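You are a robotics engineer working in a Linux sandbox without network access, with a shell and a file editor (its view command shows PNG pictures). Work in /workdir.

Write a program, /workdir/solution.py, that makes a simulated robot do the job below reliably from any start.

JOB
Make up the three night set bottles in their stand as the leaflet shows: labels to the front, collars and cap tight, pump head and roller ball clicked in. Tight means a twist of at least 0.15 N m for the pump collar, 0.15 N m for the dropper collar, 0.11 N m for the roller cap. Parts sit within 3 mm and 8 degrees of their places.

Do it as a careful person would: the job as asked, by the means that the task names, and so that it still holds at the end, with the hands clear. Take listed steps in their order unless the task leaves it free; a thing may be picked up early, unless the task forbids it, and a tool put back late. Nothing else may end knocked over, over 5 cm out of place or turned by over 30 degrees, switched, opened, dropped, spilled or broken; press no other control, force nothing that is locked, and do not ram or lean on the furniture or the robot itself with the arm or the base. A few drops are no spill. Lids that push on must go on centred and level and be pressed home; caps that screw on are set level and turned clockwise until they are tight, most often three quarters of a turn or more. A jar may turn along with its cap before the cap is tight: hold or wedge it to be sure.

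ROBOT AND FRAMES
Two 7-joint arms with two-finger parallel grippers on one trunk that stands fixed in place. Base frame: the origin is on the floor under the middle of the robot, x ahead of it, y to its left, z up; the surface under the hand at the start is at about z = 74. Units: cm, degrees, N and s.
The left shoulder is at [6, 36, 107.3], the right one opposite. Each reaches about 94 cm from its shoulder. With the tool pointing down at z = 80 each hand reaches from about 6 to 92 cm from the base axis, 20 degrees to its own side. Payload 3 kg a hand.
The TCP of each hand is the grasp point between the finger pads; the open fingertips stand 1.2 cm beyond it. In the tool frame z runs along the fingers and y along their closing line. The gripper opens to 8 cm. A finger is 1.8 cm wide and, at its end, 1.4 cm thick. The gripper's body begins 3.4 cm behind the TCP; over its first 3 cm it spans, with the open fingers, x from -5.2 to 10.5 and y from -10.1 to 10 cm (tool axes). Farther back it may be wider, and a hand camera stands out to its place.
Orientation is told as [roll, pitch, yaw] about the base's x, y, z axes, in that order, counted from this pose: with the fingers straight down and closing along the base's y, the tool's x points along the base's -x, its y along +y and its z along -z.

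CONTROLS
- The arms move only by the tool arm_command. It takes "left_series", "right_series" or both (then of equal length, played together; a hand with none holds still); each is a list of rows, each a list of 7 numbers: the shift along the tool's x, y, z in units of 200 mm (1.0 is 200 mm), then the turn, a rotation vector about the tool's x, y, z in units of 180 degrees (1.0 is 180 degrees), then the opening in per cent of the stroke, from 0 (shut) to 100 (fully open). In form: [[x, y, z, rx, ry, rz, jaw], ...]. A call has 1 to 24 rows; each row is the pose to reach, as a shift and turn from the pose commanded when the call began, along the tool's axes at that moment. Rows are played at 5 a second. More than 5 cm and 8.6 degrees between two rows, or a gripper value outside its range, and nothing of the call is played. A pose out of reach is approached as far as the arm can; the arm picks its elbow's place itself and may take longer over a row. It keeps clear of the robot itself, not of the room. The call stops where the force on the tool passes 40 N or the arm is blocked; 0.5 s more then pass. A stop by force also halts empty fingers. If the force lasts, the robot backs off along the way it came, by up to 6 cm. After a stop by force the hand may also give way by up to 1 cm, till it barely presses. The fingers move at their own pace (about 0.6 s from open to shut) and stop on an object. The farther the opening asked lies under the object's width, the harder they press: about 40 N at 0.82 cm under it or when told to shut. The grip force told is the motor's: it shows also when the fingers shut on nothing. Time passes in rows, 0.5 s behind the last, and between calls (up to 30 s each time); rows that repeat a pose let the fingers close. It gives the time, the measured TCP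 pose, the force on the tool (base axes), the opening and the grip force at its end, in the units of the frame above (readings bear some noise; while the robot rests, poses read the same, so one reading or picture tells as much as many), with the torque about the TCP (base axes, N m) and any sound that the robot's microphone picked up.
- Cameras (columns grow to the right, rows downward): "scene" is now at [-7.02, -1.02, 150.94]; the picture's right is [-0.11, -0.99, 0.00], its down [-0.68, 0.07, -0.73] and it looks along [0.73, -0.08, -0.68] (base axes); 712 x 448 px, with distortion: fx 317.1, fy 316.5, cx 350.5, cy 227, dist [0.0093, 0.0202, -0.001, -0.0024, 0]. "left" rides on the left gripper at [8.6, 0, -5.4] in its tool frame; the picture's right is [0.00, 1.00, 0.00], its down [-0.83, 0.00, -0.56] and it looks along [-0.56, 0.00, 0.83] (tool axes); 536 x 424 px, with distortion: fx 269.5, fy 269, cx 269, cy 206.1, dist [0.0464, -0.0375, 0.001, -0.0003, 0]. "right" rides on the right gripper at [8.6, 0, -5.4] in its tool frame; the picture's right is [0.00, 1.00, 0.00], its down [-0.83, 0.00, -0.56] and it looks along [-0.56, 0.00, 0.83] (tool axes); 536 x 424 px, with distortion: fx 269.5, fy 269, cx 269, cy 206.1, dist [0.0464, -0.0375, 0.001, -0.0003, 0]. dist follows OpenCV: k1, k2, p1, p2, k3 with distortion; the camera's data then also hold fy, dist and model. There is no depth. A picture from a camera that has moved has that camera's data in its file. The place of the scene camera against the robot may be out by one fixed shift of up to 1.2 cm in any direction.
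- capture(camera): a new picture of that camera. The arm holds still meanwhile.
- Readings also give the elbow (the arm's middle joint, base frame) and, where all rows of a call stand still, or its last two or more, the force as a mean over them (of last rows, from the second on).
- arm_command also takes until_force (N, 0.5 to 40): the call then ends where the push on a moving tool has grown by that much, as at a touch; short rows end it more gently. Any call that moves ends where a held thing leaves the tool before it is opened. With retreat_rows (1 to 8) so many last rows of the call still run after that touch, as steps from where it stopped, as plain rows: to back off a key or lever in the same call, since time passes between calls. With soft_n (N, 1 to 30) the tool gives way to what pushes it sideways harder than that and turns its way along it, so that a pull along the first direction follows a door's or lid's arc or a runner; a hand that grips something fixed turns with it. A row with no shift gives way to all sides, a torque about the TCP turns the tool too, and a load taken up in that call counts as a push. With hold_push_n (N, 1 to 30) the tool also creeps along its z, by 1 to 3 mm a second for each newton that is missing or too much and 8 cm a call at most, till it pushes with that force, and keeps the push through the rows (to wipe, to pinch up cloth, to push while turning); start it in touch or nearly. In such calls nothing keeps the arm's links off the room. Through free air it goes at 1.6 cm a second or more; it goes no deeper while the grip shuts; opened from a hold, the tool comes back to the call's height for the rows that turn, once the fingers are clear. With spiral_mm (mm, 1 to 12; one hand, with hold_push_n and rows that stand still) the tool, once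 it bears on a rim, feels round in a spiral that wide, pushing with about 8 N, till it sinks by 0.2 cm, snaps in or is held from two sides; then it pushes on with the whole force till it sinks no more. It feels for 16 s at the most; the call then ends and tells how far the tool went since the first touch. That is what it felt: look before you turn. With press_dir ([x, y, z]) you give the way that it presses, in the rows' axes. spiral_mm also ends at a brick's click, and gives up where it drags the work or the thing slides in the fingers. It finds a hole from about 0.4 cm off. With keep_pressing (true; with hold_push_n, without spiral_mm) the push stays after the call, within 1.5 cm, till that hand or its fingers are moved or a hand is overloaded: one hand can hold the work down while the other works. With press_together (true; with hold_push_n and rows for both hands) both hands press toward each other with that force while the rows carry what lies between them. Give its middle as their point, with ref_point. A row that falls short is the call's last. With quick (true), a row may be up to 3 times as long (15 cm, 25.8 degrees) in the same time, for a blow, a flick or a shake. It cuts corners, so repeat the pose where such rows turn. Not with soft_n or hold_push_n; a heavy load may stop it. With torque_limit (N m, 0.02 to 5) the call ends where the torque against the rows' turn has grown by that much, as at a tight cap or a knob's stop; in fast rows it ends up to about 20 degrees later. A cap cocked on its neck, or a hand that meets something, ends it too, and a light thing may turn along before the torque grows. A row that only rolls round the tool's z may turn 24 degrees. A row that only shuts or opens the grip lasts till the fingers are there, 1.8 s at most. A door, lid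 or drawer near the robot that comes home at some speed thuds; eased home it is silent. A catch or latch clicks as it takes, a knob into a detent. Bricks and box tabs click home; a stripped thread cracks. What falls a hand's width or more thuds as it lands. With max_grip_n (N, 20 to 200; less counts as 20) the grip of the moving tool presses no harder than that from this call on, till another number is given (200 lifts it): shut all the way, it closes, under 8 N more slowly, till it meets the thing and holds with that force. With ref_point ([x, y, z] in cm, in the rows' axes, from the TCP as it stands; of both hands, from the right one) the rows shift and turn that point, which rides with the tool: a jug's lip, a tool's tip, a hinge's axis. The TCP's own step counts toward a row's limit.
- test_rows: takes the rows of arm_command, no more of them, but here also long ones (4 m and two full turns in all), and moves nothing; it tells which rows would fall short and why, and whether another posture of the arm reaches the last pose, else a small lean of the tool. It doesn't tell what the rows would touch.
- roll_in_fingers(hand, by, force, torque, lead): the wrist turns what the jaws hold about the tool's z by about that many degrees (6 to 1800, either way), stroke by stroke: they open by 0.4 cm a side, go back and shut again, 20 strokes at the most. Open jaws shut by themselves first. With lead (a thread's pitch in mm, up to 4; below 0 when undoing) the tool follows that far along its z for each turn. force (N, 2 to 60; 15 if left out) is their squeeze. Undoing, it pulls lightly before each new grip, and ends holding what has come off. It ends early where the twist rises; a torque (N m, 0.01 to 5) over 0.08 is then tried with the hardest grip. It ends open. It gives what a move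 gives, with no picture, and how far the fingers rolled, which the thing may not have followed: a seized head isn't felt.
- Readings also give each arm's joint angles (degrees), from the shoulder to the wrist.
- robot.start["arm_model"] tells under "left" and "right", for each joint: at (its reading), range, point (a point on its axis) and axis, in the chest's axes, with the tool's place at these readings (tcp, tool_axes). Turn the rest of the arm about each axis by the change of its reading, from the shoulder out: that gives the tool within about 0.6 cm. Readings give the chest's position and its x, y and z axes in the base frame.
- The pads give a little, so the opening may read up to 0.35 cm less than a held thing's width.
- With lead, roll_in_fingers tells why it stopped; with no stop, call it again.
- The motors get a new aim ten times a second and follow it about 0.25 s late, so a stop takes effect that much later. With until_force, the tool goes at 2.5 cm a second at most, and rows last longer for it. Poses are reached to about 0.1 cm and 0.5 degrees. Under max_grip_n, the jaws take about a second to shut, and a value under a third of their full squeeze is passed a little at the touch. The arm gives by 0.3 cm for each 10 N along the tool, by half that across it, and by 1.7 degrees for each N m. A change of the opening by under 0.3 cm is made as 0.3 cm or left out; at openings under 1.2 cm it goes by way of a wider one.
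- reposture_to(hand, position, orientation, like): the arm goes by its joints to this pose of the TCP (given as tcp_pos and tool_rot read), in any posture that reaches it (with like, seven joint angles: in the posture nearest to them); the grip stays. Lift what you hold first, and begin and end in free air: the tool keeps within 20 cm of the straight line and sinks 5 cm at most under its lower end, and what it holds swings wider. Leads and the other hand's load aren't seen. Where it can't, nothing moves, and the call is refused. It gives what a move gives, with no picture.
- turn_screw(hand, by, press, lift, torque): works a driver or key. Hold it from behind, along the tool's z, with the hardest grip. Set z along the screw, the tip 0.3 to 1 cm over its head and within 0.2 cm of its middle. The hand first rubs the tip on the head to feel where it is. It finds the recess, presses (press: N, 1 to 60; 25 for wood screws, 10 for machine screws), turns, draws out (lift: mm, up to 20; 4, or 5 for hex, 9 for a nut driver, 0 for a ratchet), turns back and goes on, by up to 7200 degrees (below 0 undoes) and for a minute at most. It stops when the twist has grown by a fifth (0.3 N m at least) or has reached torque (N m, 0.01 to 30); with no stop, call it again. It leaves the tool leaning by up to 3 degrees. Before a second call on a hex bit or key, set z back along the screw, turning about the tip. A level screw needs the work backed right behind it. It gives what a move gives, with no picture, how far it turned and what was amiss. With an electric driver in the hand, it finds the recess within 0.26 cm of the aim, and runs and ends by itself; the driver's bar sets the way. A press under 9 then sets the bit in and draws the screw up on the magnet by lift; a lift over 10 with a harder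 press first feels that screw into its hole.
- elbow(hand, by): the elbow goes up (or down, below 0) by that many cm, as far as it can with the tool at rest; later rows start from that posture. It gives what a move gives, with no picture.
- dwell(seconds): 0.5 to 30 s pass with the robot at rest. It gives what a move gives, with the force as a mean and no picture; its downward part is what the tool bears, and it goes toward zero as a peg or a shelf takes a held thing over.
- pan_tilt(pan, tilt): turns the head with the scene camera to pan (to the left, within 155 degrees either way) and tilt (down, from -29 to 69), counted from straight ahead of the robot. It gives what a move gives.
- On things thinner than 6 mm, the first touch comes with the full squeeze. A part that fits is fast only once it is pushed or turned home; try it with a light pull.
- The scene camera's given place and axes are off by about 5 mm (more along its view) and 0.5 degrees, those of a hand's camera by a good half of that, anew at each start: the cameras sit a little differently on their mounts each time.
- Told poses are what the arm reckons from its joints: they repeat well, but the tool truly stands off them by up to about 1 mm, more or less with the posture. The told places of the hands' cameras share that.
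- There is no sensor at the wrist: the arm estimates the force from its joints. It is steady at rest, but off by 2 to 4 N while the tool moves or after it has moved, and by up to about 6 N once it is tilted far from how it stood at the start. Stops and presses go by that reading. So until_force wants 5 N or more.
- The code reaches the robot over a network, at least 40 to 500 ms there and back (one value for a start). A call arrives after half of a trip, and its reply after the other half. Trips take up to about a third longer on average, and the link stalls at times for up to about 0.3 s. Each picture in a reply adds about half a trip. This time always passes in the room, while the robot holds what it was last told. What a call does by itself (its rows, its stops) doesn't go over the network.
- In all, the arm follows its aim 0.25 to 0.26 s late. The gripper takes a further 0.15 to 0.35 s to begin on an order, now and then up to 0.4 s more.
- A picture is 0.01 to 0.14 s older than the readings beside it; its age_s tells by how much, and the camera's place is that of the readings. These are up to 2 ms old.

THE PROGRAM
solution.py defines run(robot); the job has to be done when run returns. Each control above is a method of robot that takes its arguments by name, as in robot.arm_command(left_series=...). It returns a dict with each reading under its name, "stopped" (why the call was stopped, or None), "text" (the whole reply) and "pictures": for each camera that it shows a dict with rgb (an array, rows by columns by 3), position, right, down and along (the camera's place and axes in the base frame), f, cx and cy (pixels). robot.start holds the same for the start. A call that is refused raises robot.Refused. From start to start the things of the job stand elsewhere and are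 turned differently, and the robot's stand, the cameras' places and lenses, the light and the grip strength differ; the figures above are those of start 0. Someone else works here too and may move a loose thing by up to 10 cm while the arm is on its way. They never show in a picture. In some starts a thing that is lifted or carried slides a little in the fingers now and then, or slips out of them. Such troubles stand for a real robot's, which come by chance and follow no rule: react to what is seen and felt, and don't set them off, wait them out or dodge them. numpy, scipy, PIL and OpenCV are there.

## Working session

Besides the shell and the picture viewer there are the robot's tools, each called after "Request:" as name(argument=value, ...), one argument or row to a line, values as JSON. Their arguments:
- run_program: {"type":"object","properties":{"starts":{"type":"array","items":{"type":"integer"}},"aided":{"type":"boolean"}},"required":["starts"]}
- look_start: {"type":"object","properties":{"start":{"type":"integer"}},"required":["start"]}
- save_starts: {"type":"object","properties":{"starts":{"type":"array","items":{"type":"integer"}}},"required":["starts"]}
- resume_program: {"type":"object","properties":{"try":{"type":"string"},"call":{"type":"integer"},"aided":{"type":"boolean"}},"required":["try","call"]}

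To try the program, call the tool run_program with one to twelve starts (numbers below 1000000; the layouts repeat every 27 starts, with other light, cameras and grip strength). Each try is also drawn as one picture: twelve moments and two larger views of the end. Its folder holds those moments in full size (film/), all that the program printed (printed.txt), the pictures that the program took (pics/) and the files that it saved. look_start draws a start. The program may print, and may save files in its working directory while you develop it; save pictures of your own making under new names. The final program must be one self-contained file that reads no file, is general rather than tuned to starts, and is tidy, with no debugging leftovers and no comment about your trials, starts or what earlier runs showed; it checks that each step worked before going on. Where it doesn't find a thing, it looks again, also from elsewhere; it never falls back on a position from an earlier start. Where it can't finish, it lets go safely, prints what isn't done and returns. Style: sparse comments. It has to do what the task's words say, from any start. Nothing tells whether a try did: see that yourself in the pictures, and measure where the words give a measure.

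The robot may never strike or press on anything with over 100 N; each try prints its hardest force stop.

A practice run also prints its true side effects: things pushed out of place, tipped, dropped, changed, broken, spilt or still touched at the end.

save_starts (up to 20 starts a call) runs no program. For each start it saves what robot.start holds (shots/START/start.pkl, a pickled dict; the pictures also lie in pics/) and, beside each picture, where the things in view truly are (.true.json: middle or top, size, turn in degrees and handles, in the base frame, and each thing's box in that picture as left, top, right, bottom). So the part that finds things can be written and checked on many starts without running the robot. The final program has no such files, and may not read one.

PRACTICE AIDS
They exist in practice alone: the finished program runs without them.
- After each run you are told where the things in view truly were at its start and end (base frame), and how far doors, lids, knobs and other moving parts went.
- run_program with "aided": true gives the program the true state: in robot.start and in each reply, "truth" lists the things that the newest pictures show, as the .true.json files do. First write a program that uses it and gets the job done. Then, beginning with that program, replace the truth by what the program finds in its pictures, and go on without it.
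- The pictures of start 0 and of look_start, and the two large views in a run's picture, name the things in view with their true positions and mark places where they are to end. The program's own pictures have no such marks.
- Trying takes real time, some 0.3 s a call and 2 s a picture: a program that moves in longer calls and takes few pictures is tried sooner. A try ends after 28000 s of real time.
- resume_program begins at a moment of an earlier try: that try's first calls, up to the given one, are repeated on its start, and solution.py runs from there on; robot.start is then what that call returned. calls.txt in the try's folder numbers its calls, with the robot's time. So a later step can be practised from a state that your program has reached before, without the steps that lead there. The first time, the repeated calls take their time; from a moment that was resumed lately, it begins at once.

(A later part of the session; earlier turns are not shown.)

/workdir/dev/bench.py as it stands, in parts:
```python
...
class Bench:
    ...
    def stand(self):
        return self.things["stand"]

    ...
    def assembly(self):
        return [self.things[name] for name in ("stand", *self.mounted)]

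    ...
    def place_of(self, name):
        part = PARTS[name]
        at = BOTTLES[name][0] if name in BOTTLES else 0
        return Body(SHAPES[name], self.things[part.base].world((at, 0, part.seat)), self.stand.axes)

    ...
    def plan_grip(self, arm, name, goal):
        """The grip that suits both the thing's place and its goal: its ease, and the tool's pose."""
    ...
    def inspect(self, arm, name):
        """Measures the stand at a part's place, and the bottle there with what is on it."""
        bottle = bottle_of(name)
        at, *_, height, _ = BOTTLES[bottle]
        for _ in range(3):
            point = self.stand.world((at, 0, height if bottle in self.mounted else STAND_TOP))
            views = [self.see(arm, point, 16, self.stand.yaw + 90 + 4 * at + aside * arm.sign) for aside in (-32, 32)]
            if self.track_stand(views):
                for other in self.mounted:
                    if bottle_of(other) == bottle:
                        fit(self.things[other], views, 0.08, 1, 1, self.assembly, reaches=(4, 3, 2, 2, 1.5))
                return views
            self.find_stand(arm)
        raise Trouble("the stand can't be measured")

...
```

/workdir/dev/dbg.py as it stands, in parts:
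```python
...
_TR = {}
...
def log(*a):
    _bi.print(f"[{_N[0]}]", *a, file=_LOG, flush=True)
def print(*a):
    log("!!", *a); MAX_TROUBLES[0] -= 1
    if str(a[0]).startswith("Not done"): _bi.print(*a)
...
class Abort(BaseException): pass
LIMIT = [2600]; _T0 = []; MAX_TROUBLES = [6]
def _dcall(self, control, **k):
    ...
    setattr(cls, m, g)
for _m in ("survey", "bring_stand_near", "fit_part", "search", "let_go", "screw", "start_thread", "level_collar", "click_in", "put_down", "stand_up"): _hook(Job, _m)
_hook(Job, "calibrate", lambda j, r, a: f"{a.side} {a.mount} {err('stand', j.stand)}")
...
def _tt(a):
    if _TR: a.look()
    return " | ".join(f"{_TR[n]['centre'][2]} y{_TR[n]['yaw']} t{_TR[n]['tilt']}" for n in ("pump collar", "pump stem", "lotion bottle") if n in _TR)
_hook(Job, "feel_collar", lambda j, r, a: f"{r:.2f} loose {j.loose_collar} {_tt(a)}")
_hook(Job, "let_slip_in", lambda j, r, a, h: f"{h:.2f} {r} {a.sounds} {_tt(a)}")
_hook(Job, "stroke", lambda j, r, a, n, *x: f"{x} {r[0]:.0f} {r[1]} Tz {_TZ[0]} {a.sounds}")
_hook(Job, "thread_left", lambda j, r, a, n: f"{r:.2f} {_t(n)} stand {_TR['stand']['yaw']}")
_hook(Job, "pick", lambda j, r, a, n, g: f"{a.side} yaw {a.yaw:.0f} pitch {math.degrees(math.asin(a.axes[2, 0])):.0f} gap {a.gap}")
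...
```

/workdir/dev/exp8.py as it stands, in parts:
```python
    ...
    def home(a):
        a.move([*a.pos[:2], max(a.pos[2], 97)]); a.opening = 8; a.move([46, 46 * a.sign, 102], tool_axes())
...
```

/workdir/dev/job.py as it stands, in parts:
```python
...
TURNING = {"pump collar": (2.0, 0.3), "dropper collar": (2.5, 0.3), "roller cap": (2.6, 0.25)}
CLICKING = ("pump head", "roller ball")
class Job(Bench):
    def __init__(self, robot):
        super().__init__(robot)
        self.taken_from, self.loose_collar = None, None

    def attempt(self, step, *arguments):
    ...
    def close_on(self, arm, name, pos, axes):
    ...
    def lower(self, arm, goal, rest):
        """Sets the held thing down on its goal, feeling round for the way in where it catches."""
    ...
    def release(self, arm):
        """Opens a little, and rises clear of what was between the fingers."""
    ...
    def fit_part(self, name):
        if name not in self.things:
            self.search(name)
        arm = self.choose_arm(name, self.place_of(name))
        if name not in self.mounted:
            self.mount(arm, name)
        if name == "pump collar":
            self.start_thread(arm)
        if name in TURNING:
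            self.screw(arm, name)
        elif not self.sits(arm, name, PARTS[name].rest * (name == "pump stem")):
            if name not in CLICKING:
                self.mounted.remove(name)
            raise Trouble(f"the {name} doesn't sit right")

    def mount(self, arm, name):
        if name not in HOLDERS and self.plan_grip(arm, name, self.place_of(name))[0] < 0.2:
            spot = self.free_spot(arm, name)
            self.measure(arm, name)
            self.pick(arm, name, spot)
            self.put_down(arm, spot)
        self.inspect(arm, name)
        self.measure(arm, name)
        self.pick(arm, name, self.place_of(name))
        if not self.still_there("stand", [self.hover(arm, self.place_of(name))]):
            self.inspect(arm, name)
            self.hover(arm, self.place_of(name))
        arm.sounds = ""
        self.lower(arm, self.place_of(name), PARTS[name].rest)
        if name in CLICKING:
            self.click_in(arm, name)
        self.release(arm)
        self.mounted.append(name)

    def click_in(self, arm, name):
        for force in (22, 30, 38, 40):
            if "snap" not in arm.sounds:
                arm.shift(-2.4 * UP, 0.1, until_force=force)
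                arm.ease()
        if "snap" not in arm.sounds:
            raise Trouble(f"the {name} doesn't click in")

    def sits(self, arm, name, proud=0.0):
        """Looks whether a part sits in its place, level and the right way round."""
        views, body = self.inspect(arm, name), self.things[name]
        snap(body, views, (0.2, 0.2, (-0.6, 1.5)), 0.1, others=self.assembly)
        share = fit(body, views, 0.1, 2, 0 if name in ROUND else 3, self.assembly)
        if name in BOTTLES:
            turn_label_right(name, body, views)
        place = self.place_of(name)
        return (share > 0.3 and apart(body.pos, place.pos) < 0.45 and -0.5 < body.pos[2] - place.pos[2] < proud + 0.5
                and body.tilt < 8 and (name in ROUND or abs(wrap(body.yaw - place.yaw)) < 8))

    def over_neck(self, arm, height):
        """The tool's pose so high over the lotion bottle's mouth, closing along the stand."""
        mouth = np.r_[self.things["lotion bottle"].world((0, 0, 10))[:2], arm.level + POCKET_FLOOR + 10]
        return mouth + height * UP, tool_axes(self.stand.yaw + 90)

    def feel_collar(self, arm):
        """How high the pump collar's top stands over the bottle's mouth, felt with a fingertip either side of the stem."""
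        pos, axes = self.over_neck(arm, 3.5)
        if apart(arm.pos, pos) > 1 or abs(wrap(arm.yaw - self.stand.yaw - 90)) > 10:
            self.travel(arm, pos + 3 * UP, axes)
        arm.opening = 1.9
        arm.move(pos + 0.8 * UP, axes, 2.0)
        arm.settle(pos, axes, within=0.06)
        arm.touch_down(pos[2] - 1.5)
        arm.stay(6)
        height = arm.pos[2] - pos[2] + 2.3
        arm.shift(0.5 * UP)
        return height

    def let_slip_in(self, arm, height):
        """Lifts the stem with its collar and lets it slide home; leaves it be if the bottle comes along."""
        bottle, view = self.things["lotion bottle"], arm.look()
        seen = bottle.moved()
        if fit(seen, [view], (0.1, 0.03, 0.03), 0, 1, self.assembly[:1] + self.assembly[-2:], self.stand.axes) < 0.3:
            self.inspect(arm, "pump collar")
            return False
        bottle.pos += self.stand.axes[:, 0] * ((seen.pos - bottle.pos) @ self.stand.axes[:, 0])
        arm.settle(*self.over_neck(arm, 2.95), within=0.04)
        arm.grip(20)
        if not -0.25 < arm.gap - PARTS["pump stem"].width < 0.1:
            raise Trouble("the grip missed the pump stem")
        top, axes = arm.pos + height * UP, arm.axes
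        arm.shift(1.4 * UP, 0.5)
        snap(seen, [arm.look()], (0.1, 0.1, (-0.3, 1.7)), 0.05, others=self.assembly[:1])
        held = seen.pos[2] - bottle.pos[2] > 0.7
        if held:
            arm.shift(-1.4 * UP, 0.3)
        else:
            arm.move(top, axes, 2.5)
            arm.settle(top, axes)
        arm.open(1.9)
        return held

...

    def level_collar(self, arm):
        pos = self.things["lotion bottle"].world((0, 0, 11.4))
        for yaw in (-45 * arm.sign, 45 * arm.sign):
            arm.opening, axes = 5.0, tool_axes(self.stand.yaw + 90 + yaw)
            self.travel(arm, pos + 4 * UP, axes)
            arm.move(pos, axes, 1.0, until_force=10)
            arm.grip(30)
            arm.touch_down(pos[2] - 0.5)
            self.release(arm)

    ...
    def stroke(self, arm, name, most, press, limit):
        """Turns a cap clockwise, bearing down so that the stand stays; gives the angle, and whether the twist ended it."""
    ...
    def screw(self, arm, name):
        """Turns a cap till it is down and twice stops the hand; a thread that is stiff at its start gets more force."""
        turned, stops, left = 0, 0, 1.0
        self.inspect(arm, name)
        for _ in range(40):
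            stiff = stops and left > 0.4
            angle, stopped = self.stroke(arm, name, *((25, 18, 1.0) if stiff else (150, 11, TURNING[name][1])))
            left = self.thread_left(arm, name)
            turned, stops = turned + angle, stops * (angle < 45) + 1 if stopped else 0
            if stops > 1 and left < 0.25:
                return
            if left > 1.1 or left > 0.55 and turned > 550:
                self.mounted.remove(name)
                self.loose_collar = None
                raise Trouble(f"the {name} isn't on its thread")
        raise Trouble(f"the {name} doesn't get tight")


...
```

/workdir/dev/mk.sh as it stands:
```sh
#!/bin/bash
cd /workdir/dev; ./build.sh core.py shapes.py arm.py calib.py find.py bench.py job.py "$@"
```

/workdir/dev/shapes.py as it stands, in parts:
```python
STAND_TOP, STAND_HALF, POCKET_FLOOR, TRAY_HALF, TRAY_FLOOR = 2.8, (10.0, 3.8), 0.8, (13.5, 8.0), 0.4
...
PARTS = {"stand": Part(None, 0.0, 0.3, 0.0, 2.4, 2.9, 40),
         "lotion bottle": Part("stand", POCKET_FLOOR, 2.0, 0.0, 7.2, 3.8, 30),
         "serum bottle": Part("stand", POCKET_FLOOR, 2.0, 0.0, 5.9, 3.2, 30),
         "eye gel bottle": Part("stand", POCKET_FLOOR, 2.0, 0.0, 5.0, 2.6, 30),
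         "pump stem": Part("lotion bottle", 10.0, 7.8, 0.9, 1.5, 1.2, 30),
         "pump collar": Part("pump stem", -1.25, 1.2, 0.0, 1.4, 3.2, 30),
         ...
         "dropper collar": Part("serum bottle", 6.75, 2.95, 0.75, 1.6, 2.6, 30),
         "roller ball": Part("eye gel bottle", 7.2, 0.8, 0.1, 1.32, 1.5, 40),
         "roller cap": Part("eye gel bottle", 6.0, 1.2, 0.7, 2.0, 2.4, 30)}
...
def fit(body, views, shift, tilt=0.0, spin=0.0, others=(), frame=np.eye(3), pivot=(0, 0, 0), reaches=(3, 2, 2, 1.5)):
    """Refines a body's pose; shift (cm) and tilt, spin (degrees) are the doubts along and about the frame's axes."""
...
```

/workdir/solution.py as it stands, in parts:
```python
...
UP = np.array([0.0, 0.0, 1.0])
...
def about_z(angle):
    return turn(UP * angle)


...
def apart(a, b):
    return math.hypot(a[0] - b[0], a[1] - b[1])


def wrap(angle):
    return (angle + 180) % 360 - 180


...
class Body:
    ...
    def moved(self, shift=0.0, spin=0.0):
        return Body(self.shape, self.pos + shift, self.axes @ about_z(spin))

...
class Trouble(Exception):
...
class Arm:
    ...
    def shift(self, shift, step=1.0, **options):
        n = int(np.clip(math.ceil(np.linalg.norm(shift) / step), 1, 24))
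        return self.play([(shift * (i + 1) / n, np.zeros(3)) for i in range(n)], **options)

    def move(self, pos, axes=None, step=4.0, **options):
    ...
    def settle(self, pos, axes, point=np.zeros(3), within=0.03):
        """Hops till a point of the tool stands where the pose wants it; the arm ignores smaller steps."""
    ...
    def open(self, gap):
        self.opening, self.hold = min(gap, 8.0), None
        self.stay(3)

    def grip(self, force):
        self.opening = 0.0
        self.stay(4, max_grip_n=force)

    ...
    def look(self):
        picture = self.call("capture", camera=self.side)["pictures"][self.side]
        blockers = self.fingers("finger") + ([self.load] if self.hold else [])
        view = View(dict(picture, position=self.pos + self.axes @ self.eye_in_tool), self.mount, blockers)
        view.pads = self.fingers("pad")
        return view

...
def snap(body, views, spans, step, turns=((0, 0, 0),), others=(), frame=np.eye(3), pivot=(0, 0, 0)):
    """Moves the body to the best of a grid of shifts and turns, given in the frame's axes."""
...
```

```bash
cd /workdir/dev; cp job.py old/job_080.py; python3 - <<'EOF'
s=open('job.py').read()
a=s.index('    def let_slip_in'); b=s.index('    def level_collar')
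s=s[:a]+'''    def let_slip_in(self, arm, height, spin):
        """Lifts the stem a little, turns it and lets it slide home; leaves it be if the bottle comes along."""
        bottle, view = self.things["lotion bottle"], arm.look()
        seen = bottle.moved()
        if fit(seen, [view], (0.1, 0.03, 0.03), 0, 1, self.assembly[:1] + self.assembly[-2:], self.stand.axes) < 0.3:
            self.inspect(arm, "pump collar")
            return False
        bottle.pos += self.stand.axes[:, 0] * ((seen.pos - bottle.pos) @ self.stand.axes[:, 0])
        arm.settle(*self.over_neck(arm, 2.95), within=0.04)
        arm.grip(20)
        if not -0.25 < arm.gap - PARTS["pump stem"].width < 0.1:
            raise Trouble("the grip missed the pump stem")
        top, axes = arm.pos + height * UP, about_z(spin) @ arm.axes
        arm.shift(1.4 * UP, 0.5)
        snap(seen, [arm.look()], (0.1, 0.1, (-0.3, 1.7)), 0.05, others=self.assembly[:1])
        held = seen.pos[2] - bottle.pos[2] > 0.7
        if held:
            arm.shift(-1.4 * UP, 0.3)
        else:
            arm.move(top, axes)
            arm.settle(top, axes, within=0.035)
        arm.open(1.9)
        return held

    def start_thread(self, arm):
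        """The stem is too snug for a push to bring the collar to its thread; sliding in freely, it gets there."""
        self.inspect(arm, "pump collar")
        self.stroke(arm, "pump collar", 90, 11, 0.5)
        held = False
        while len(self.collar_heights) < 130:
            self.collar_heights.append(self.feel_collar(arm))
            loose, k = np.median(self.collar_heights), len(self.collar_heights)
            if held or self.collar_heights[-1] < loose - 0.08:
                self.stroke(arm, "pump collar", 120, 11, 0.8)
                if self.feel_collar(arm) < loose - 0.15 or held:
                    arm.shift(3 * UP)
                    return
            elif self.collar_heights[-1] > loose + 0.25:
                self.level_collar(arm)
                self.feel_collar(arm)
            held = self.let_slip_in(arm, 2.4 + 0.37 * k % 0.8, 11 + 3 * math.sin(2.4 * k))
        raise Trouble("the pump collar doesn't find its thread")

'''+s[b:]
s=s.replace('''        self.taken_from, self.loose_collar = None, None
''','''        self.taken_from, self.collar_heights, self.clicked, self.on_thread = None, [], set(), False
''')
s=s.replace('''        if name not in self.mounted:
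            self.mount(arm, name)
        if name == "pump collar":
            self.start_thread(arm)
        if name in TURNING:
''','''        if name not in self.mounted:
            self.mount(arm, name)
        elif name in CLICKING and name not in self.clicked:
            self.press_again(arm, name)
        if name in CLICKING and name not in self.clicked:
            raise Trouble(f"the {name} doesn't click in")
        if name == "pump collar" and not self.on_thread:
            self.start_thread(arm)
            self.on_thread = True
        if name in TURNING:
''')
s=s.replace('''        arm.sounds = ""
        self.lower(arm, self.place_of(name), PARTS[name].rest)''','''        arm.sounds = ""
        self.lower(arm, self.place_of(name), PARTS[name].rest)''')
s=s.replace('''        if "snap" not in arm.sounds:
            raise Trouble(f"the {name} doesn't click in")
''','''        if "snap" in arm.sounds:
            self.clicked.add(name)

    def press_again(self, arm, name):
        """Takes a fresh, higher grip on a part that sits loose in its place, and presses it home."""
        if not self.sits(arm, name, PARTS[name].rest):
            self.mounted.remove(name)
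            raise Trouble(f"the {name} doesn't sit right")
        _, pos, axes = self.plan_grip(arm, name, self.things[name])
        self.close_on(arm, name, pos + 0.1 * UP, axes)
        self.click_in(arm, name)
        self.release(arm)
''')
s=s.replace('''        if apart(arm.pos, pos) > 1 or abs(wrap(arm.yaw - self.stand.yaw - 90)) > 10:''','''        if apart(arm.pos, pos) > 1 or abs(wrap(arm.yaw - self.stand.yaw - 90)) > 20:''')
s=s.replace("stops * (angle < 45) + 1","stops * (angle < 25) + 1")
s=s.replace('''                self.loose_collar = None
''','''                self.on_thread = False
''')
open('job.py','w').write(s)
s=open('shapes.py').read()
s=s.replace('0.8, 0.1, 1.32, 1.5, 40)','0.8, 0.1, 1.5, 1.5, 40)')
open('shapes.py','w').write(s)
s=open('bench.py').read()
s=s.replace('''                        fit(self.things[other], views, 0.08, 1, 1, self.assembly, reaches=(4, 3, 2, 2, 1.5))
''','''                        fit(self.things[other], views, 0.08, 1, 1, self.assembly, reaches=(4, 3, 2, 2, 1.5))
                if bottle in self.mounted and name != bottle:
                    self.things[bottle].pos[2] = arm.level + POCKET_FLOOR
''')
open('bench.py','w').write(s)
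s=open('dbg.py').read()
s=s.replace('f"{r:.2f} loose {j.loose_collar} {_tt(a)}"','f"{r:.2f} {_tt(a)}"').replace('lambda j, r, a, h: f"{h:.2f} {r} {a.sounds} {_tt(a)}"','lambda j, r, a, h, s: f"{h:.2f} {s:.1f} {r} {a.sounds} {_tt(a)}"')
s=s.replace('''    return " | ".join(f"{_TR[n]['centre'][2]}''','''    return (f"rel {(_TR['pump stem']['yaw'] - _TR['lotion bottle']['yaw']) % 22.5} " if _TR else "") + " | ".join(f"{_TR[n]['centre'][2]}''')
s=s.replace('"click_in", "put_down"','"click_in", "press_again", "put_down"').replace("LIMIT = [2600]","LIMIT = [2400]")
s=s.replace('''stand {_TR['stand']['yaw']}")''','''stand {_TR.get('stand', {}).get('yaw')}")''')
open('dbg.py','w').write(s)
EOF
./mk.sh dbg.py; cat mk.sh; python3 -c "import ast;ast.parse(open('/workdir/solution.py').read())"; grep -a "inspect pump collar\|inspect pump stem" ../runs/069_start{0,14,3}/log.txt | cut -c1-260
```

```text
#!/bin/bash
cd /workdir/dev; ./build.sh core.py shapes.py arm.py calib.py find.py bench.py job.py "$@"
../runs/069_start0/log.txt:[155] -- inspect pump stem lotion  [67.11  0.76 74.79] e[-0.09 -0.04 -0.01] eyaw 1.0 tilt 0.5/0 fit[0.66]
../runs/069_start0/log.txt:[182] -- inspect pump stem lotion  [67.16  0.78 74.75] e[-0.04  0.08 -0.05] eyaw 1.2 tilt 0.4/0 | pump st [67.33  0.79 85.75] e[0.03 0.09 0.05] tilt 0.5/3 fit[0.68, 0.33]
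../runs/069_start0/log.txt:[186] -- inspect pump collar lotion  [67.13  0.78 74.79] e[-0.07  0.08 -0.01] eyaw 0.3 tilt 0.6/0 | pump st [67.36  0.6  85.78] e[ 0.06 -0.1   0.08] tilt 2.7/3 fit[0.73, 0.65]
../runs/069_start0/log.txt:[212] -- inspect pump collar lotion  [67.12  0.78 74.83] e[-0.08  0.08  0.03] eyaw 0.8 tilt 0.9/0 | pump st [67.36  0.65 85.83] e[ 0.06 -0.05  0.13] tilt 2.2/2 | pump co [67.36  0.66 84.7 ] e[-0.04  0.06  0.2 ] tilt 0.8/4 fit[0.79, 0
../runs/069_start14/log.txt:[158] -- inspect pump stem lotion  [64.17 -1.91 75.13] e[-0.03 -0.01  0.33] eyaw -0.3 tilt 0.2/0 fit[0.66]
../runs/069_start14/log.txt:[182] -- inspect pump stem lotion  [64.13 -1.9  75.16] e[-0.07 -0.    0.36] eyaw -0.1 tilt 0.2/0 | pump st [64.26 -2.04 85.88] e[-0.04 -0.14  0.18] tilt 0.7/3 fit[0.59, 0.34]
../runs/069_start14/log.txt:[186] -- inspect pump collar lotion  [64.11 -1.9  75.18] e[-0.09  0.    0.38] eyaw -0.0 tilt 0.2/0 | pump st [64.36 -2.01 85.82] e[ 0.06 -0.11  0.12] tilt 2.2/3 fit[0.57, 0.46]
../runs/069_start14/log.txt:[215] -- inspect pump collar lotion  [64.13 -1.85 75.18] e[-0.07  0.05  0.38] eyaw 0.9 tilt 0.5/0 | pump st [64.27 -1.92 85.78] e[-0.03 -0.02  0.08] tilt 1.9/1 | pump co [64.22 -1.89 84.73] e[0.02 0.01 0.23] tilt 0.4/1 fit[0.69, 0.4
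../runs/069_start3/log.txt:[136] -- inspect pump stem lotion  [73.4  10.61 74.88] e[0.   0.01 0.08] eyaw 0.5 tilt 0.2/0 fit[0.55]
../runs/069_start3/log.txt:[163] -- inspect pump stem lotion  [73.39 10.59 74.86] e[-0.01 -0.01  0.06] eyaw -0.2 tilt 0.8/0 | pump st [73.46 10.62 85.77] e[-0.04  0.02  0.07] tilt 0.6/3 fit[0.49, 0.29]
../runs/069_start3/log.txt:[167] -- inspect pump collar lotion  [73.35 10.6  74.86] e[-0.05  0.    0.06] eyaw -0.4 tilt 1.1/0 | pump st [73.5  10.4  85.88] e[-0.   -0.2   0.18] tilt 1.4/3 fit[0.51, 0.43]
../runs/069_start3/log.txt:[190] -- inspect pump collar lotion  [73.4  10.6  74.87] e[-0.   -0.    0.07] eyaw 0.1 tilt 0.7/0 | pump st [73.42 10.52 85.8 ] e[-0.08 -0.08  0.1 ] tilt 0.7/2 | pump co [73.39 10.57 84.68] e[-0.01 -0.03  0.18] tilt 0.7/2 fit[0.54, 0
```

```bash
cd /workdir/dev; sed -i 's/and -0.5 < body.pos\[2\] - place.pos\[2\] < proud + 0.5/and -0.6 < body.pos[2] - place.pos[2] < proud + 0.6/' job.py; ./mk.sh dbg.py; python3 -m pyflakes ../solution.py 2>/dev/null | head
```

```text
(no output)
```

Request:
run_program(
  starts=[54,55,56,57,58,59,60,61,62,63,64,65],
  aided=true,
)

```text
start 54: the program ran to its end; ended at 830 s after 481 calls; force stops 0; side effects: none; picture: runs/088_start54/film.png
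truly, at the start (base frame, cm): bottle stand middle [73.5, -5.7, 75.4], turned -97.0 degrees; lotion bottle middle [76.3, 23.5, 79.4], turned -72.0 degrees; serum bottle middle [77.0, -25.6, 78.4], turned -111.0 degrees; eye gel bottle middle [76.9, 13.0, 78.0], turned -98.0 degrees; pump stem middle [76.4, 30.0, 79.8], turned -86.0 degrees; dropper pipette middle [77.2, -42.6, 79.2], turned -91.0 degrees; pump collar middle [69.1, 25.5, 75.3], turned -86.0 degrees; pump head middle [69.9, 16.4, 75.3], turned -16.0 degrees; dropper collar middle [70.0, -28.9, 75.3], turned -91.0 degrees; roller ball middle [70.2, -42.4, 75.7], turned -91.0 degrees; roller cap middle [73.8, -35.0, 76.0], turned -91.0 degrees; left serum tray middle [73.5, 20.3, 78.2], turned -86.0 degrees; right serum tray middle [73.9, -33.0, 77.3], turned -91.0 degrees
truly, at the end (base frame, cm): bottle stand middle [66.5, -5.8, 75.4], turned -96.0 degrees; lotion bottle middle [67.2, 0.6, 79.8], turned -96.0 degrees; serum bottle middle [66.5, -5.7, 78.8], turned -97.0 degrees; eye gel bottle middle [65.9, -11.7, 78.4], turned -96.0 degrees; pump stem middle [71.2, 30.3, 75.2], turned -92.0 degrees; dropper pipette middle [77.2, -42.6, 79.2], turned -91.0 degrees; pump collar middle [70.0, 25.8, 75.3], turned -89.0 degrees; pump head middle [70.5, 16.6, 75.3], turned -19.0 degrees; dropper collar middle [70.0, -28.9, 75.3], turned -91.0 degrees; roller ball middle [70.2, -42.4, 75.7], turned -91.0 degrees; roller cap middle [73.8, -35.0, 76.0], turned -91.0 degrees; right serum tray middle [73.9, -33.0, 77.3], turned -91.0 degrees
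Not done: pump stem, pump collar, pump head, pipette, dropper collar, roller ball, roller cap
ABORTED

start 55: the program ran to its end; ended at 2401 s after 1882 calls; force stops 0; side effects: none; picture: runs/088_start55/film.png
truly, at the start (base frame, cm): bottle stand middle [75.2, -6.1, 75.4], turned -91.0 degrees; lotion bottle middle [76.0, 24.5, 79.4], turned -76.0 degrees; serum bottle middle [79.9, -27.3, 78.4], turned -122.0 degrees; eye gel bottle middle [76.0, 14.0, 78.0], turned -102.0 degrees; pump stem middle [76.5, 31.0, 79.8], turned -90.0 degrees; dropper pipette middle [76.8, -44.1, 79.2], turned -102.0 degrees; pump collar middle [69.0, 27.0, 75.3], turned -90.0 degrees; pump head middle [69.2, 17.8, 75.3], turned -20.0 degrees; dropper collar middle [72.3, -29.3, 75.3], turned -102.0 degrees; roller ball middle [70.0, -42.6, 75.7], turned -102.0 degrees; roller cap middle [75.0, -36.0, 76.0], turned -102.0 degrees; left serum tray middle [73.0, 21.5, 78.2], turned -90.0 degrees; right serum tray middle [75.4, -34.0, 77.3], turned -102.0 degrees
truly, at the end (base frame, cm): bottle stand middle [67.3, -4.2, 75.4], turned -92.0 degrees; lotion bottle middle [67.5, 2.2, 79.8], turned -92.0 degrees; serum bottle middle [67.3, -4.2, 78.8], turned -91.0 degrees; eye gel bottle middle [67.2, -10.2, 78.4], turned -92.0 degrees; pump stem middle [67.6, 2.3, 83.1], turned 148.0 degrees; dropper pipette middle [76.8, -44.1, 79.2], turned -102.0 degrees; pump collar middle [67.5, 2.2, 85.4], turned -40.0 degrees; pump head middle [69.2, 17.8, 75.3], turned -20.0 degrees; dropper collar middle [72.3, -29.3, 75.3], turned -102.0 degrees; roller ball middle [70.0, -42.6, 75.7], turned -102.0 degrees; roller cap middle [75.0, -36.0, 76.0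], turned -102.0 degrees; left serum tray middle [73.0, 21.5, 78.2], turned -90.0 degrees; night set leaflet middle [103.2, -9.9, 87.3], turned -80.0 degrees; right serum tray middle [75.4, -34.0, 77.3], turned -102.0 degrees
ABORTED

start 56: the program ran to its end; ended at 2401 s after 1857 calls; force stops 0; side effects: eye roller is still touched; picture: runs/088_start56/film.png
truly, at the start (base frame, cm): bottle stand middle [77.3, 10.1, 75.4], turned -94.0 degrees; lotion bottle middle [81.0, 39.5, 79.4], turned -76.0 degrees; serum bottle middle [80.6, -11.7, 78.4], turned -108.0 degrees; eye gel bottle middle [81.0, 29.0, 78.0], turned -102.0 degrees; pump stem middle [81.5, 46.0, 79.8], turned -90.0 degrees; dropper pipette middle [81.6, -28.7, 79.2], turned -88.0 degrees; pump collar middle [74.0, 42.0, 75.3], turned -90.0 degrees; pump head middle [74.2, 32.8, 75.3], turned -20.0 degrees; dropper collar middle [73.7, -15.4, 75.3], turned -88.0 degrees; roller ball middle [74.6, -28.9, 75.7], turned -88.0 degrees; roller cap middle [77.9, -21.3, 76.0], turned -88.0 degrees; right serum tray middle [77.8, -19.3, 77.3], turned -88.0 degrees
truly, at the end (base frame, cm): bottle stand middle [69.3, 7.1, 75.4], turned -94.0 degrees; lotion bottle middle [69.7, 13.6, 79.8], turned -94.0 degrees; serum bottle middle [69.3, 7.1, 78.8], turned -92.0 degrees; eye gel bottle middle [69.0, 1.1, 78.4], turned -94.0 degrees; pump stem middle [69.9, 13.6, 82.2], turned 162.0 degrees; dropper pipette middle [69.3, 7.1, 81.4], turned -46.0 degrees; pump collar middle [69.7, 13.6, 84.5], turned -38.0 degrees; pump head middle [69.1, 13.7, 87.2], turned -101.0 degrees; dropper collar middle [69.3, 7.1, 82.5], turned 133.0 degrees; roller ball middle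 [69.1, 1.1, 82.7], turned -62.0 degrees; roller cap middle [77.9, -21.3, 76.0], turned -88.0 degrees; right serum tray middle [77.8, -19.3, 77.3], turned -88.0 degrees; left serum tray middle [78.0, 36.5, 78.2], turned -90.0 degrees; night set leaflet middle [106.0, 14.7, 87.3], turned -86.0 degrees
ABORTED

start 57: the program ran to its end; ended at 1462 s after 1012 calls; force stops 0; side effects: none; picture: runs/088_start57/film.png
truly, at the start (base frame, cm): bottle stand middle [72.9, 4.2, 75.4], turned -95.0 degrees; lotion bottle middle [76.0, 34.5, 79.4], turned -76.0 degrees; serum bottle middle [77.2, -14.7, 78.4], turned -104.0 degrees; eye gel bottle middle [76.0, 24.0, 78.0], turned -102.0 degrees; pump stem middle [76.5, 41.0, 79.8], turned -90.0 degrees; dropper pipette middle [79.5, -31.6, 79.2], turned -84.0 degrees; pump collar middle [69.0, 37.0, 75.3], turned -90.0 degrees; pump head middle [69.3, 27.8, 75.3], turned -20.0 degrees; dropper collar middle [70.6, -19.0, 75.3], turned -84.0 degrees; roller ball middle [72.6, -32.3, 75.7], turned -84.0 degrees; roller cap middle [75.2, -24.5, 76.0], turned -84.0 degrees; left serum tray middle [73.0, 31.5, 78.2], turned -90.0 degrees; right serum tray middle [75.0, -22.5, 77.3], turned -84.0 degrees
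truly, at the end (base frame, cm): bottle stand middle [72.9, 4.2, 75.4], turned -95.0 degrees; lotion bottle middle [73.4, 10.5, 79.8], turned -95.0 degrees; serum bottle middle [72.9, 4.2, 78.8], turned -95.0 degrees; eye gel bottle middle [72.4, -1.8, 78.4], turned -92.0 degrees; pump stem middle [73.6, 10.5, 82.2], turned -133.0 degrees; dropper pipette middle [73.0, 4.2, 81.4], turned -39.0 degrees; pump collar middle [73.4, 10.5, 84.5], turned 121.0 degrees; pump head middle [72.8, 10.6, 87.2], turned -94.0 degrees; dropper collar middle [72.9, 4.2, 82.5], turned 141.0 degrees; roller cap middle [72.4, -1.8, 82.4], turned 153.0 degrees; left serum tray middle [73.0, 31.5, 78.2], turned -90.0 degrees

start 58: the program ran to its end; ended at 1938 s after 1297 calls; force stops 0; side effects: none; picture: runs/088_start58/film.png
truly, at the start (base frame, cm): bottle stand middle [73.7, -6.0, 75.4], turned -92.0 degrees; lotion bottle middle [77.2, 22.6, 79.4], turned -80.0 degrees; serum bottle middle [76.4, -25.7, 78.4], turned -110.0 degrees; eye gel bottle middle [76.5, 12.1, 78.0], turned -106.0 degrees; pump stem middle [78.2, 29.0, 79.8], turned -94.0 degrees; dropper pipette middle [76.9, -42.7, 79.2], turned -90.0 degrees; pump collar middle [70.4, 25.6, 75.3], turned -94.0 degrees; pump head middle [70.0, 16.4, 75.3], turned -24.0 degrees; dropper collar middle [69.4, -29.2, 75.3], turned -90.0 degrees; roller ball middle [69.9, -42.7, 75.7], turned -90.0 degrees; roller cap middle [73.4, -35.2, 76.0], turned -90.0 degrees; right serum tray middle [73.4, -33.2, 77.3], turned -90.0 degrees
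truly, at the end (base frame, cm): bottle stand middle [66.8, -4.9, 75.4], turned -92.0 degrees; lotion bottle middle [66.9, 1.5, 79.8], turned -92.0 degrees; serum bottle middle [66.8, -4.9, 78.8], turned -90.0 degrees; eye gel bottle middle [66.6, -11.0, 78.4], turned -91.0 degrees; pump stem middle [67.0, 1.5, 82.2], turned -130.0 degrees; dropper pipette middle [66.7, -5.0, 81.4], turned -57.0 degrees; pump collar middle [66.9, 1.5, 84.5], turned -179.0 degrees; pump head middle [66.2, 1.5, 87.2], turned -91.0 degrees; dropper collar middle [66.8, -4.9, 82.5], turned 141.0 degrees; roller cap middle [66.6, -11.0, 82.4], turned 149.0 degrees; right serum tray middle [73.4, -33.2, 77.3], turned -90.0 degrees

start 59: the program ran to its end; ended at 2400 s after 2110 calls; force stops 0; side effects: lotion engine is still touched; picture: runs/088_start59/film.png
truly, at the start (base frame, cm): bottle stand middle [73.5, 4.0, 75.4], turned -88.0 degrees; lotion bottle middle [77.5, 33.8, 79.4], turned -82.0 degrees; serum bottle middle [77.1, -13.9, 78.4], turned -108.0 degrees; eye gel bottle middle [76.4, 23.4, 78.0], turned -108.0 degrees; pump stem middle [78.6, 40.2, 79.8], turned -96.0 degrees; dropper pipette middle [78.2, -30.9, 79.2], turned -88.0 degrees; pump collar middle [70.8, 37.0, 75.3], turned -96.0 degrees; pump head middle [70.1, 27.8, 75.3], turned -26.0 degrees; dropper collar middle [70.2, -17.7, 75.3], turned -88.0 degrees; roller ball middle [71.2, -31.1, 75.7], turned -88.0 degrees; roller cap middle [74.4, -23.5, 76.0], turned -88.0 degrees; right serum tray middle [74.3, -21.5, 77.3], turned -88.0 degrees; left serum tray middle [74.2, 31.1, 78.2], turned -96.0 degrees
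truly, at the end (base frame, cm): bottle stand middle [71.5, 4.0, 75.4], turned -88.0 degrees; lotion bottle middle [71.3, 10.3, 79.8], turned -88.0 degrees; serum bottle middle [71.5, 4.0, 78.8], turned -88.0 degrees; eye gel bottle middle [71.7, -2.0, 78.4], turned -88.0 degrees; pump stem middle [71.4, 10.3, 86.1], turned -127.0 degrees; dropper pipette middle [78.2, -30.9, 79.2], turned -88.0 degrees; pump collar middle [71.3, 10.3, 88.4], turned -70.0 degrees; pump head middle [70.1, 27.8, 75.3], turned -26.0 degrees; dropper collar middle [70.2, -17.7, 75.3], turned -88.0 degrees; roller ball middle [71.2, -31.1, 75.7], turned -88.0 degrees; roller cap middle [74.4, -23.5, 76.0], turned -88.0 degrees; left serum tray middle [74.2, 31.1, 78.2], turned -96.0 degrees; night set leaflet middle [102.9, 11.6, 87.3], turned -91.0 degrees; right serum tray middle [74.3, -21.5, 77.3], turned -88.0 degrees
ABORTED

start 60: the program ran to its end; ended at 1223 s after 776 calls; force stops 0; side effects: none; picture: runs/088_start60/film.png
truly, at the start (base frame, cm): bottle stand middle [78.5, -5.5, 75.4], turned -84.0 degrees; lotion bottle middle [81.0, 24.5, 79.4], turned -76.0 degrees; serum bottle middle [82.8, -24.9, 78.4], turned -118.0 degrees; eye gel bottle middle [81.0, 14.0, 78.0], turned -102.0 degrees; pump stem middle [81.5, 31.0, 79.8], turned -90.0 degrees; pump collar middle [74.0, 27.0, 75.3], turned -90.0 degrees; pump head middle [74.3, 17.8, 75.3], turned -20.0 degrees; dropper collar middle [75.4, -27.4, 75.3], turned -98.0 degrees; roller ball middle [74.1, -40.9, 75.7], turned -98.0 degrees; roller cap middle [78.6, -33.9, 76.0], turned -98.0 degrees; left serum tray middle [78.0, 21.5, 78.2], turned -90.0 degrees; right serum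 tray middle [78.9, -31.9, 77.3], turned -98.0 degrees
truly, at the end (base frame, cm): bottle stand middle [66.6, -3.5, 75.4], turned -84.0 degrees; lotion bottle middle [65.9, 2.9, 79.8], turned -84.0 degrees; serum bottle middle [66.6, -3.5, 78.8], turned -83.0 degrees; eye gel bottle middle [67.2, -9.4, 78.4], turned -86.0 degrees; pump stem middle [66.0, 2.9, 82.2], turned -143.0 degrees; dropper pipette middle [66.6, -3.5, 81.4], turned -141.0 degrees; pump collar middle [65.9, 2.9, 84.5], turned 90.0 degrees; pump head middle [65.2, 2.9, 87.2], turned -90.0 degrees; dropper collar middle [66.6, -3.5, 82.5], turned 138.0 degrees; roller cap middle [67.2, -9.4, 82.4], turned 57.0 degrees

start 61: the program ran to its end; ended at 2402 s after 1591 calls; force stops 0; side effects: none; picture: runs/088_start61/film.png
truly, at the start (base frame, cm): bottle stand middle [80.0, -10.0, 75.4], turned -90.0 degrees; lotion bottle middle [82.1, 19.4, 79.4], turned -77.0 degrees; serum bottle middle [81.3, -30.2, 78.4], turned -100.0 degrees; eye gel bottle middle [81.9, 8.9, 78.0], turned -103.0 degrees; pump stem middle [82.7, 25.9, 79.8], turned -91.0 degrees; dropper pipette middle [84.8, -46.8, 79.2], turned -80.0 degrees; pump collar middle [75.1, 22.0, 75.3], turned -91.0 degrees; pump head middle [75.2, 12.8, 75.3], turned -21.0 degrees; dropper collar middle [75.0, -34.9, 75.3], turned -80.0 degrees; roller ball middle [77.9, -48.1, 75.7], turned -80.0 degrees; roller cap middle [80.0, -40.1, 76.0], turned -80.0 degrees; right serum tray middle [79.7, -38.1, 77.3], turned -80.0 degrees
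truly, at the end (base frame, cm): bottle stand middle [65.9, -5.0, 75.4], turned -90.0 degrees; lotion bottle middle [65.9, 1.4, 79.8], turned -89.0 degrees; serum bottle middle [66.0, -5.1, 78.8], turned -90.0 degrees; eye gel bottle middle [66.0, -11.1, 78.4], turned -89.0 degrees; pump stem middle [66.0, 1.4, 83.1], turned 135.0 degrees; dropper pipette middle [84.8, -46.8, 79.2], turned -80.0 degrees; pump collar middle [65.9, 1.4, 85.4], turned 106.0 degrees; pump head middle [75.2, 12.8, 75.3], turned -21.0 degrees; dropper collar middle [75.0, -34.9, 75.3], turned -80.0 degrees; roller ball middle [77.9, -48.1, 75.7], turned -80.0 degrees; roller cap middle [80.0, -40.1, 76.0], turned -80.0 degrees; left serum tray middle [79.0, 16.5, 78.2], turned -91.0 degrees; night set leaflet middle [109.3, -1.6, 87.3], turned -87.0 degrees; right serum tray middle [79.7, -38.1, 77.3], turned -80.0 degrees
ABORTED

start 62: the program ran to its end; ended at 1065 s after 569 calls; force stops 0; side effects: none; picture: runs/088_start62/film.png
truly, at the start (base frame, cm): bottle stand middle [75.0, -5.0, 75.4], turned -90.0 degrees; lotion bottle middle [76.7, 24.3, 79.4], turned -79.0 degrees; serum bottle middle [77.2, -27.6, 78.4], turned -112.0 degrees; eye gel bottle middle [76.2, 13.9, 78.0], turned -105.0 degrees; pump stem middle [77.5, 30.8, 79.8], turned -93.0 degrees; dropper pipette middle [77.1, -44.6, 79.2], turned -92.0 degrees; pump collar middle [69.8, 27.2, 75.3], turned -93.0 degrees; pump head middle [69.6, 18.0, 75.3], turned -23.0 degrees; dropper collar middle [70.1, -30.8, 75.3], turned -92.0 degrees; roller ball middle [70.1, -44.3, 75.7], turned -92.0 degrees; roller cap middle [73.9, -36.9, 76.0], turned -92.0 degrees; left serum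 tray middle [73.5, 21.5, 78.2], turned -93.0 degrees; right serum tray middle [74.0, -34.9, 77.3], turned -92.0 degrees
truly, at the end (base frame, cm): bottle stand middle [68.0, -3.1, 75.4], turned -90.0 degrees; lotion bottle middle [68.1, 3.3, 79.8], turned -90.0 degrees; serum bottle middle [68.1, -3.1, 78.8], turned -91.0 degrees; eye gel bottle middle [68.0, -9.1, 78.4], turned -90.0 degrees; pump stem middle [68.2, 3.3, 82.2], turned -175.0 degrees; dropper pipette middle [68.1, -3.1, 81.4], turned -44.0 degrees; pump collar middle [68.1, 3.3, 84.5], turned 95.0 degrees; pump head middle [67.4, 3.3, 87.2], turned -93.0 degrees; dropper collar middle [68.1, -3.1, 83.2], turned -32.0 degrees; roller ball middle [70.1, -44.3, 75.7], turned -92.0 degrees; roller cap middle [73.9, -36.9, 76.0], turned -92.0 degrees; left serum tray middle [73.5, 21.5, 78.2], turned -93.0 degrees; right serum tray middle [74.0, -34.9, 77.3], turned -92.0 degrees; night set leaflet middle [105.4, -11.0, 87.3], turned -88.0 degrees
Not done: dropper collar, roller ball, roller cap
ABORTED

start 63: the program ran to its end; ended at 2401 s after 1866 calls; force stops 0; side effects: none; picture: runs/088_start63/film.png
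truly, at the start (base frame, cm): bottle stand middle [74.7, -5.7, 75.4], turned -92.0 degrees; lotion bottle middle [81.0, 24.5, 79.4], turned -76.0 degrees; serum bottle middle [81.5, -26.2, 78.4], turned -113.0 degrees; eye gel bottle middle [81.0, 14.0, 78.0], turned -102.0 degrees; pump stem middle [81.5, 31.0, 79.8], turned -90.0 degrees; pump collar middle [74.0, 27.0, 75.3], turned -90.0 degrees; pump head middle [74.3, 17.8, 75.3], turned -20.0 degrees; dropper collar middle [74.4, -29.4, 75.3], turned -93.0 degrees; roller ball middle [74.2, -42.9, 75.7], turned -93.0 degrees; roller cap middle [78.1, -35.6, 76.0], turned -93.0 degrees; left serum tray middle [78.0, 21.5, 78.2], turned -90.0 degrees; right serum tray middle [78.2, -33.6, 77.3], turned -93.0 degrees
truly, at the end (base frame, cm): bottle stand middle [67.8, -3.4, 75.4], turned -92.0 degrees; lotion bottle middle [68.2, 3.0, 79.8], turned -92.0 degrees; serum bottle middle [67.8, -3.5, 78.8], turned -93.0 degrees; eye gel bottle middle [67.5, -9.5, 78.4], turned -93.0 degrees; pump stem middle [68.3, 3.0, 83.1], turned -20.0 degrees; dropper pipette middle [81.2, -43.2, 79.2], turned -93.0 degrees; pump collar middle [68.2, 3.0, 85.4], turned 77.0 degrees; pump head middle [74.3, 17.8, 75.3], turned -20.0 degrees; dropper collar middle [74.4, -29.4, 75.3], turned -93.0 degrees; roller ball middle [74.2, -42.9, 75.7], turned -93.0 degrees; roller cap middle [78.1, -35.6, 76.0], turned -93.0 degrees; left serum tray middle [78.0, 21.5, 78.2], turned -90.0 degrees; night set leaflet middle [108.4, 0.4, 87.3], turned -87.0 degrees; right serum tray middle [78.2, -33.6, 77.3], turned -93.0 degrees
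ABORTED

start 64: the program ran to its end; ended at 2402 s after 1805 calls; force stops 0; side effects: eye flask on the floor; eye roller on the floor; eye cap on the floor; picture: runs/088_start64/film.png
truly, at the start (base frame, cm): bottle stand middle [76.4, -4.9, 75.4], turned -101.0 degrees; lotion bottle middle [81.0, 24.5, 79.4], turned -76.0 degrees; serum bottle middle [83.0, -25.3, 78.4], turned -111.0 degrees; eye gel bottle middle [81.0, 14.0, 78.0], turned -102.0 degrees; pump stem middle [81.5, 31.0, 79.8], turned -90.0 degrees; pump collar middle [74.0, 27.0, 75.3], turned -90.0 degrees; pump head middle [74.3, 17.8, 75.3], turned -20.0 degrees; dropper collar middle [75.9, -28.7, 75.3], turned -91.0 degrees; roller ball middle [76.1, -42.2, 75.7], turned -91.0 degrees; roller cap middle [79.8, -34.8, 76.0], turned -91.0 degrees; left serum tray middle [78.0, 21.5, 78.2], turned -90.0 degrees; right serum tray middle [79.8, -32.8, 77.3], turned -91.0 degrees
truly, at the end (base frame, cm): bottle stand middle [68.5, -3.9, 75.4], turned -101.0 degrees; lotion bottle middle [69.6, 2.4, 79.8], turned -101.0 degrees; serum bottle middle [68.5, -3.9, 78.8], turned -99.0 degrees; pump stem middle [69.8, 2.4, 82.2], turned -70.0 degrees; dropper pipette middle [68.5, -3.9, 81.4], turned -50.0 degrees; pump collar middle [69.6, 2.4, 84.5], turned -174.0 degrees; pump head middle [69.0, 2.5, 87.2], turned -105.0 degrees; dropper collar middle [68.5, -3.9, 82.5], turned 132.0 degrees; right serum tray middle [79.8, -32.8, 77.3], turned -91.0 degrees; night set leaflet middle [107.6, -5.9, 87.3], turned -89.0 degrees
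ABORTED

start 65: the program ran to its end; ended at 558 s after 319 calls; force stops 0; side effects: none; picture: runs/088_start65/film.png
truly, at the start (base frame, cm): bottle stand middle [78.2, 4.2, 75.4], turned -86.0 degrees; lotion bottle middle [81.0, 34.5, 79.4], turned -76.0 degrees; serum bottle middle [80.8, -14.3, 78.4], turned -109.0 degrees; eye gel bottle middle [81.0, 24.0, 78.0], turned -102.0 degrees; pump stem middle [81.5, 41.0, 79.8], turned -90.0 degrees; dropper pipette middle [81.5, -31.3, 79.2], turned -89.0 degrees; pump collar middle [74.0, 37.0, 75.3], turned -90.0 degrees; pump head middle [74.3, 27.8, 75.3], turned -20.0 degrees; dropper collar middle [73.9, -17.9, 75.3], turned -89.0 degrees; roller ball middle [74.5, -31.4, 75.7], turned -89.0 degrees; roller cap middle [77.9, -23.9, 76.0], turned -89.0 degrees; right serum tray middle [77.9, -21.9, 77.3], turned -89.0 degrees; left serum tray middle [78.0, 31.5, 78.2], turned -90.0 degrees
truly, at the end (base frame, cm): bottle stand middle [70.9, 3.9, 75.4], turned -86.0 degrees; lotion bottle middle [70.5, 10.3, 79.8], turned -86.0 degrees; serum bottle middle [70.9, 3.9, 78.8], turned -86.0 degrees; eye gel bottle middle [71.3, -2.2, 78.4], turned -86.0 degrees; pump stem middle [70.6, 10.3, 83.1], turned -108.0 degrees; dropper pipette middle [81.5, -31.3, 79.2], turned -89.0 degrees; pump collar middle [79.8, -6.5, 74.9], turned 126.0 degrees; pump head middle [74.3, 27.8, 75.3], turned -20.0 degrees; dropper collar middle [73.9, -17.9, 75.3], turned -89.0 degrees; roller ball middle [74.5, -31.4, 75.7], turned -89.0 degrees; roller cap middle [77.9, -23.9, 76.0], turned -89.0 degrees; left serum tray middle [78.0, 31.5, 78.2], turned -90.0 degrees; right serum tray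 middle [77.9, -21.9, 77.3], turned -89.0 degrees; night set leaflet middle [108.7, 15.3, 87.3], turned -102.0 degrees
Not done: pump collar, pump head, pipette, dropper collar, roller ball, roller cap
ABORTED
```

```bash
cd /workdir/runs; for d in 088_start*; do echo "== $d slips: $(grep -ac 'let_slip_in' $d/log.txt)"; grep -a "!!" $d/log.txt | cut -c1-130; done
```

```text
== 088_start54 slips: 0
[280] !! the pump stem doesn't go in
[306] !! the pump stem is no longer where it was
[349] !! the pump stem can't be found
[393] !! the pump stem can't be found
[437] !! the pump stem can't be found
[481] !! the pump stem can't be found
[481] !! Not done: pump stem, pump collar, pump head, pipette, dropper collar, roller ball, roller cap
== 088_start55 slips: 99
== 088_start56 slips: 61
[1781] !! the dropper collar doesn't get tight
== 088_start57 slips: 12
[865] !! the roller ball doesn't go in
[886] !! the roller ball has moved
== 088_start58 slips: 38
== 088_start59 slips: 111
== 088_start60 slips: 7
== 088_start61 slips: 78
== 088_start62 slips: 7
[549] !! there is no room to turn the dropper collar
[553] !! there is no room to turn the dropper collar
[557] !! there is no room to turn the dropper collar
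[561] !! there is no room to turn the dropper collar
[565] !! there is no room to turn the dropper collar
[569] !! there is no room to turn the dropper collar
[569] !! Not done: dropper collar, roller ball, roller cap
== 088_start63 slips: 96
== 088_start64 slips: 44
[1365] !! the roller ball doesn't go in
[1635] !! the roller cap isn't on its thread
[1644] !! the roller cap is no longer where it was
[1687] !! the roller cap can't be found
[1731] !! the roller cap can't be found
[1775] !! the roller cap can't be found
== 088_start65 slips: 0
[260] !! the grip missed the pump collar
[271] !! the grip missed the pump collar
[282] !! the grip missed the pump collar
[295] !! the grip missed the pump collar
[306] !! the grip missed the pump collar
[317] !! the grip missed the pump collar
[319] !! Not done: pump collar, pump head, pipette, dropper collar, roller ball, roller cap
```

```bash
cd /workdir/dev; cat > t27.py <<'EOF'
import glob,re,sys,numpy as np
np.set_printoptions(linewidth=200,suppress=True,precision=2)
R=[]
for f in sorted(glob.glob('/workdir/runs/%s_start*/log.txt'%sys.argv[1])):
    st=int(f.split('start')[1].split('/')[0]); ev=[]
    for l in open(f,errors='ignore'):
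        m=re.match(r"\[(\d+)\] -- (let_slip_in|feel_collar|stroke pump collar) (.*)",l)
        if m: ev.append((int(m[1]),m[2],m[3]))
    s=''; prev=None
    for i,(n,k,t) in enumerate(ev):
        if k=='let_slip_in':
            w=t.split(); j=w.index('rel'); h,spin,held=float(w[0]),float(w[1]),w[2]=='True'; rel,z=float(w[j+1]),float(w[j+2])
            nx=ev[i+1][2].split() if i+1<len(ev) and ev[i+1][1]=='feel_collar' else None
            z2=float(nx[3]) if nx else 0; g=float(nx[0]) if nx else 0
            at=(prev+spin)%22.5 if prev is not None else -1
            R.append((st,h,at,rel,z<85.29,z2<85.29 and z2>0,held,g,n))
        if k=='feel_collar': prev=float(t.split()[2])
R=np.array(R,float); np.save('/tmp/R.npy',R); print(len(R), 'caught',R[:,4].sum(),'survived',R[:,5].sum(),'held',R[:,6].sum())
for st in np.unique(R[:,0]):
    r=R[R[:,0]==st]; print(int(st),len(r),'caught',[(int(x[8]),round(x[2]),x[3],'S' if x[5] else '',x[7] if x[5] else '') for x in r[r[:,4]==1].tolist()])
for lo in np.arange(0,22.5,2.5):
    m=(R[:,2]>=lo)&(R[:,2]<lo+2.5); print(f"at {lo} n{m.sum()} caught {R[m,4].sum()} surv {R[m,5].sum()} after", np.histogram(R[m,3],np.arange(0,23,2.5))[0])
EOF
python3 t27.py 088
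```

```text
553 caught 20.0 survived 6.0 held 0.0
55 99 caught [(1041, 4, 2.0, '', ''), (1793, 21, 20.5, '', '')]
56 61 caught [(827, 20, 20.5, '', ''), (1256, 4, 5.0, 'S', 1.37)]
57 12 caught [(380, 1, 22.0, '', ''), (468, 12, 11.5, 'S', 1.4)]
58 38 caught [(445, 1, 1.5, '', ''), (857, 10, 11.5, 'S', 1.41)]
59 111 caught [(335, 0, 20.5, '', ''), (1305, 4, 2.0, '', ''), (1951, 13, 13.5, '', '')]
60 7 caught [(329, 9, 8.5, 'S', 1.4)]
61 78 caught [(356, 14, 13.5, '', ''), (766, 4, 0.0, '', ''), (1003, 12, 13.0, '', ''), (1129, 20, 19.5, '', '')]
62 7 caught [(356, 8, 7.5, 'S', 1.4)]
63 96 caught [(608, 15, 14.5, '', '')]
64 44 caught [(638, 16, 17.0, '', ''), (979, 7, 8.0, 'S', 1.38)]
at 0.0 n69 caught 3.0 surv 0.0 after [31  5  1  1  0  3  7  7 14]
at 2.5 n93 caught 4.0 surv 1.0 after [38 19  7  5  2  5  1  1 15]
at 5.0 n44 caught 1.0 surv 1.0 after [ 6  9 10  7  0  5  5  1  1]
at 7.5 n84 caught 2.0 surv 2.0 after [ 5  6 12 14 19 20  5  2  1]
at 10.0 n86 caught 3.0 surv 2.0 after [ 2  0  2  7 23 27 10 10  5]
at 12.5 n77 caught 3.0 surv 0.0 after [ 6  1  1  0  3 31 20 13  2]
at 15.0 n33 caught 1.0 surv 0.0 after [6 0 0 1 0 5 8 7 6]
at 17.5 n26 caught 1.0 surv 0.0 after [ 2  0  0  0  0  0  3 17  4]
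at 20.0 n41 caught 2.0 surv 0.0 after [15  0  1  1  1  1  2  5 15]
```

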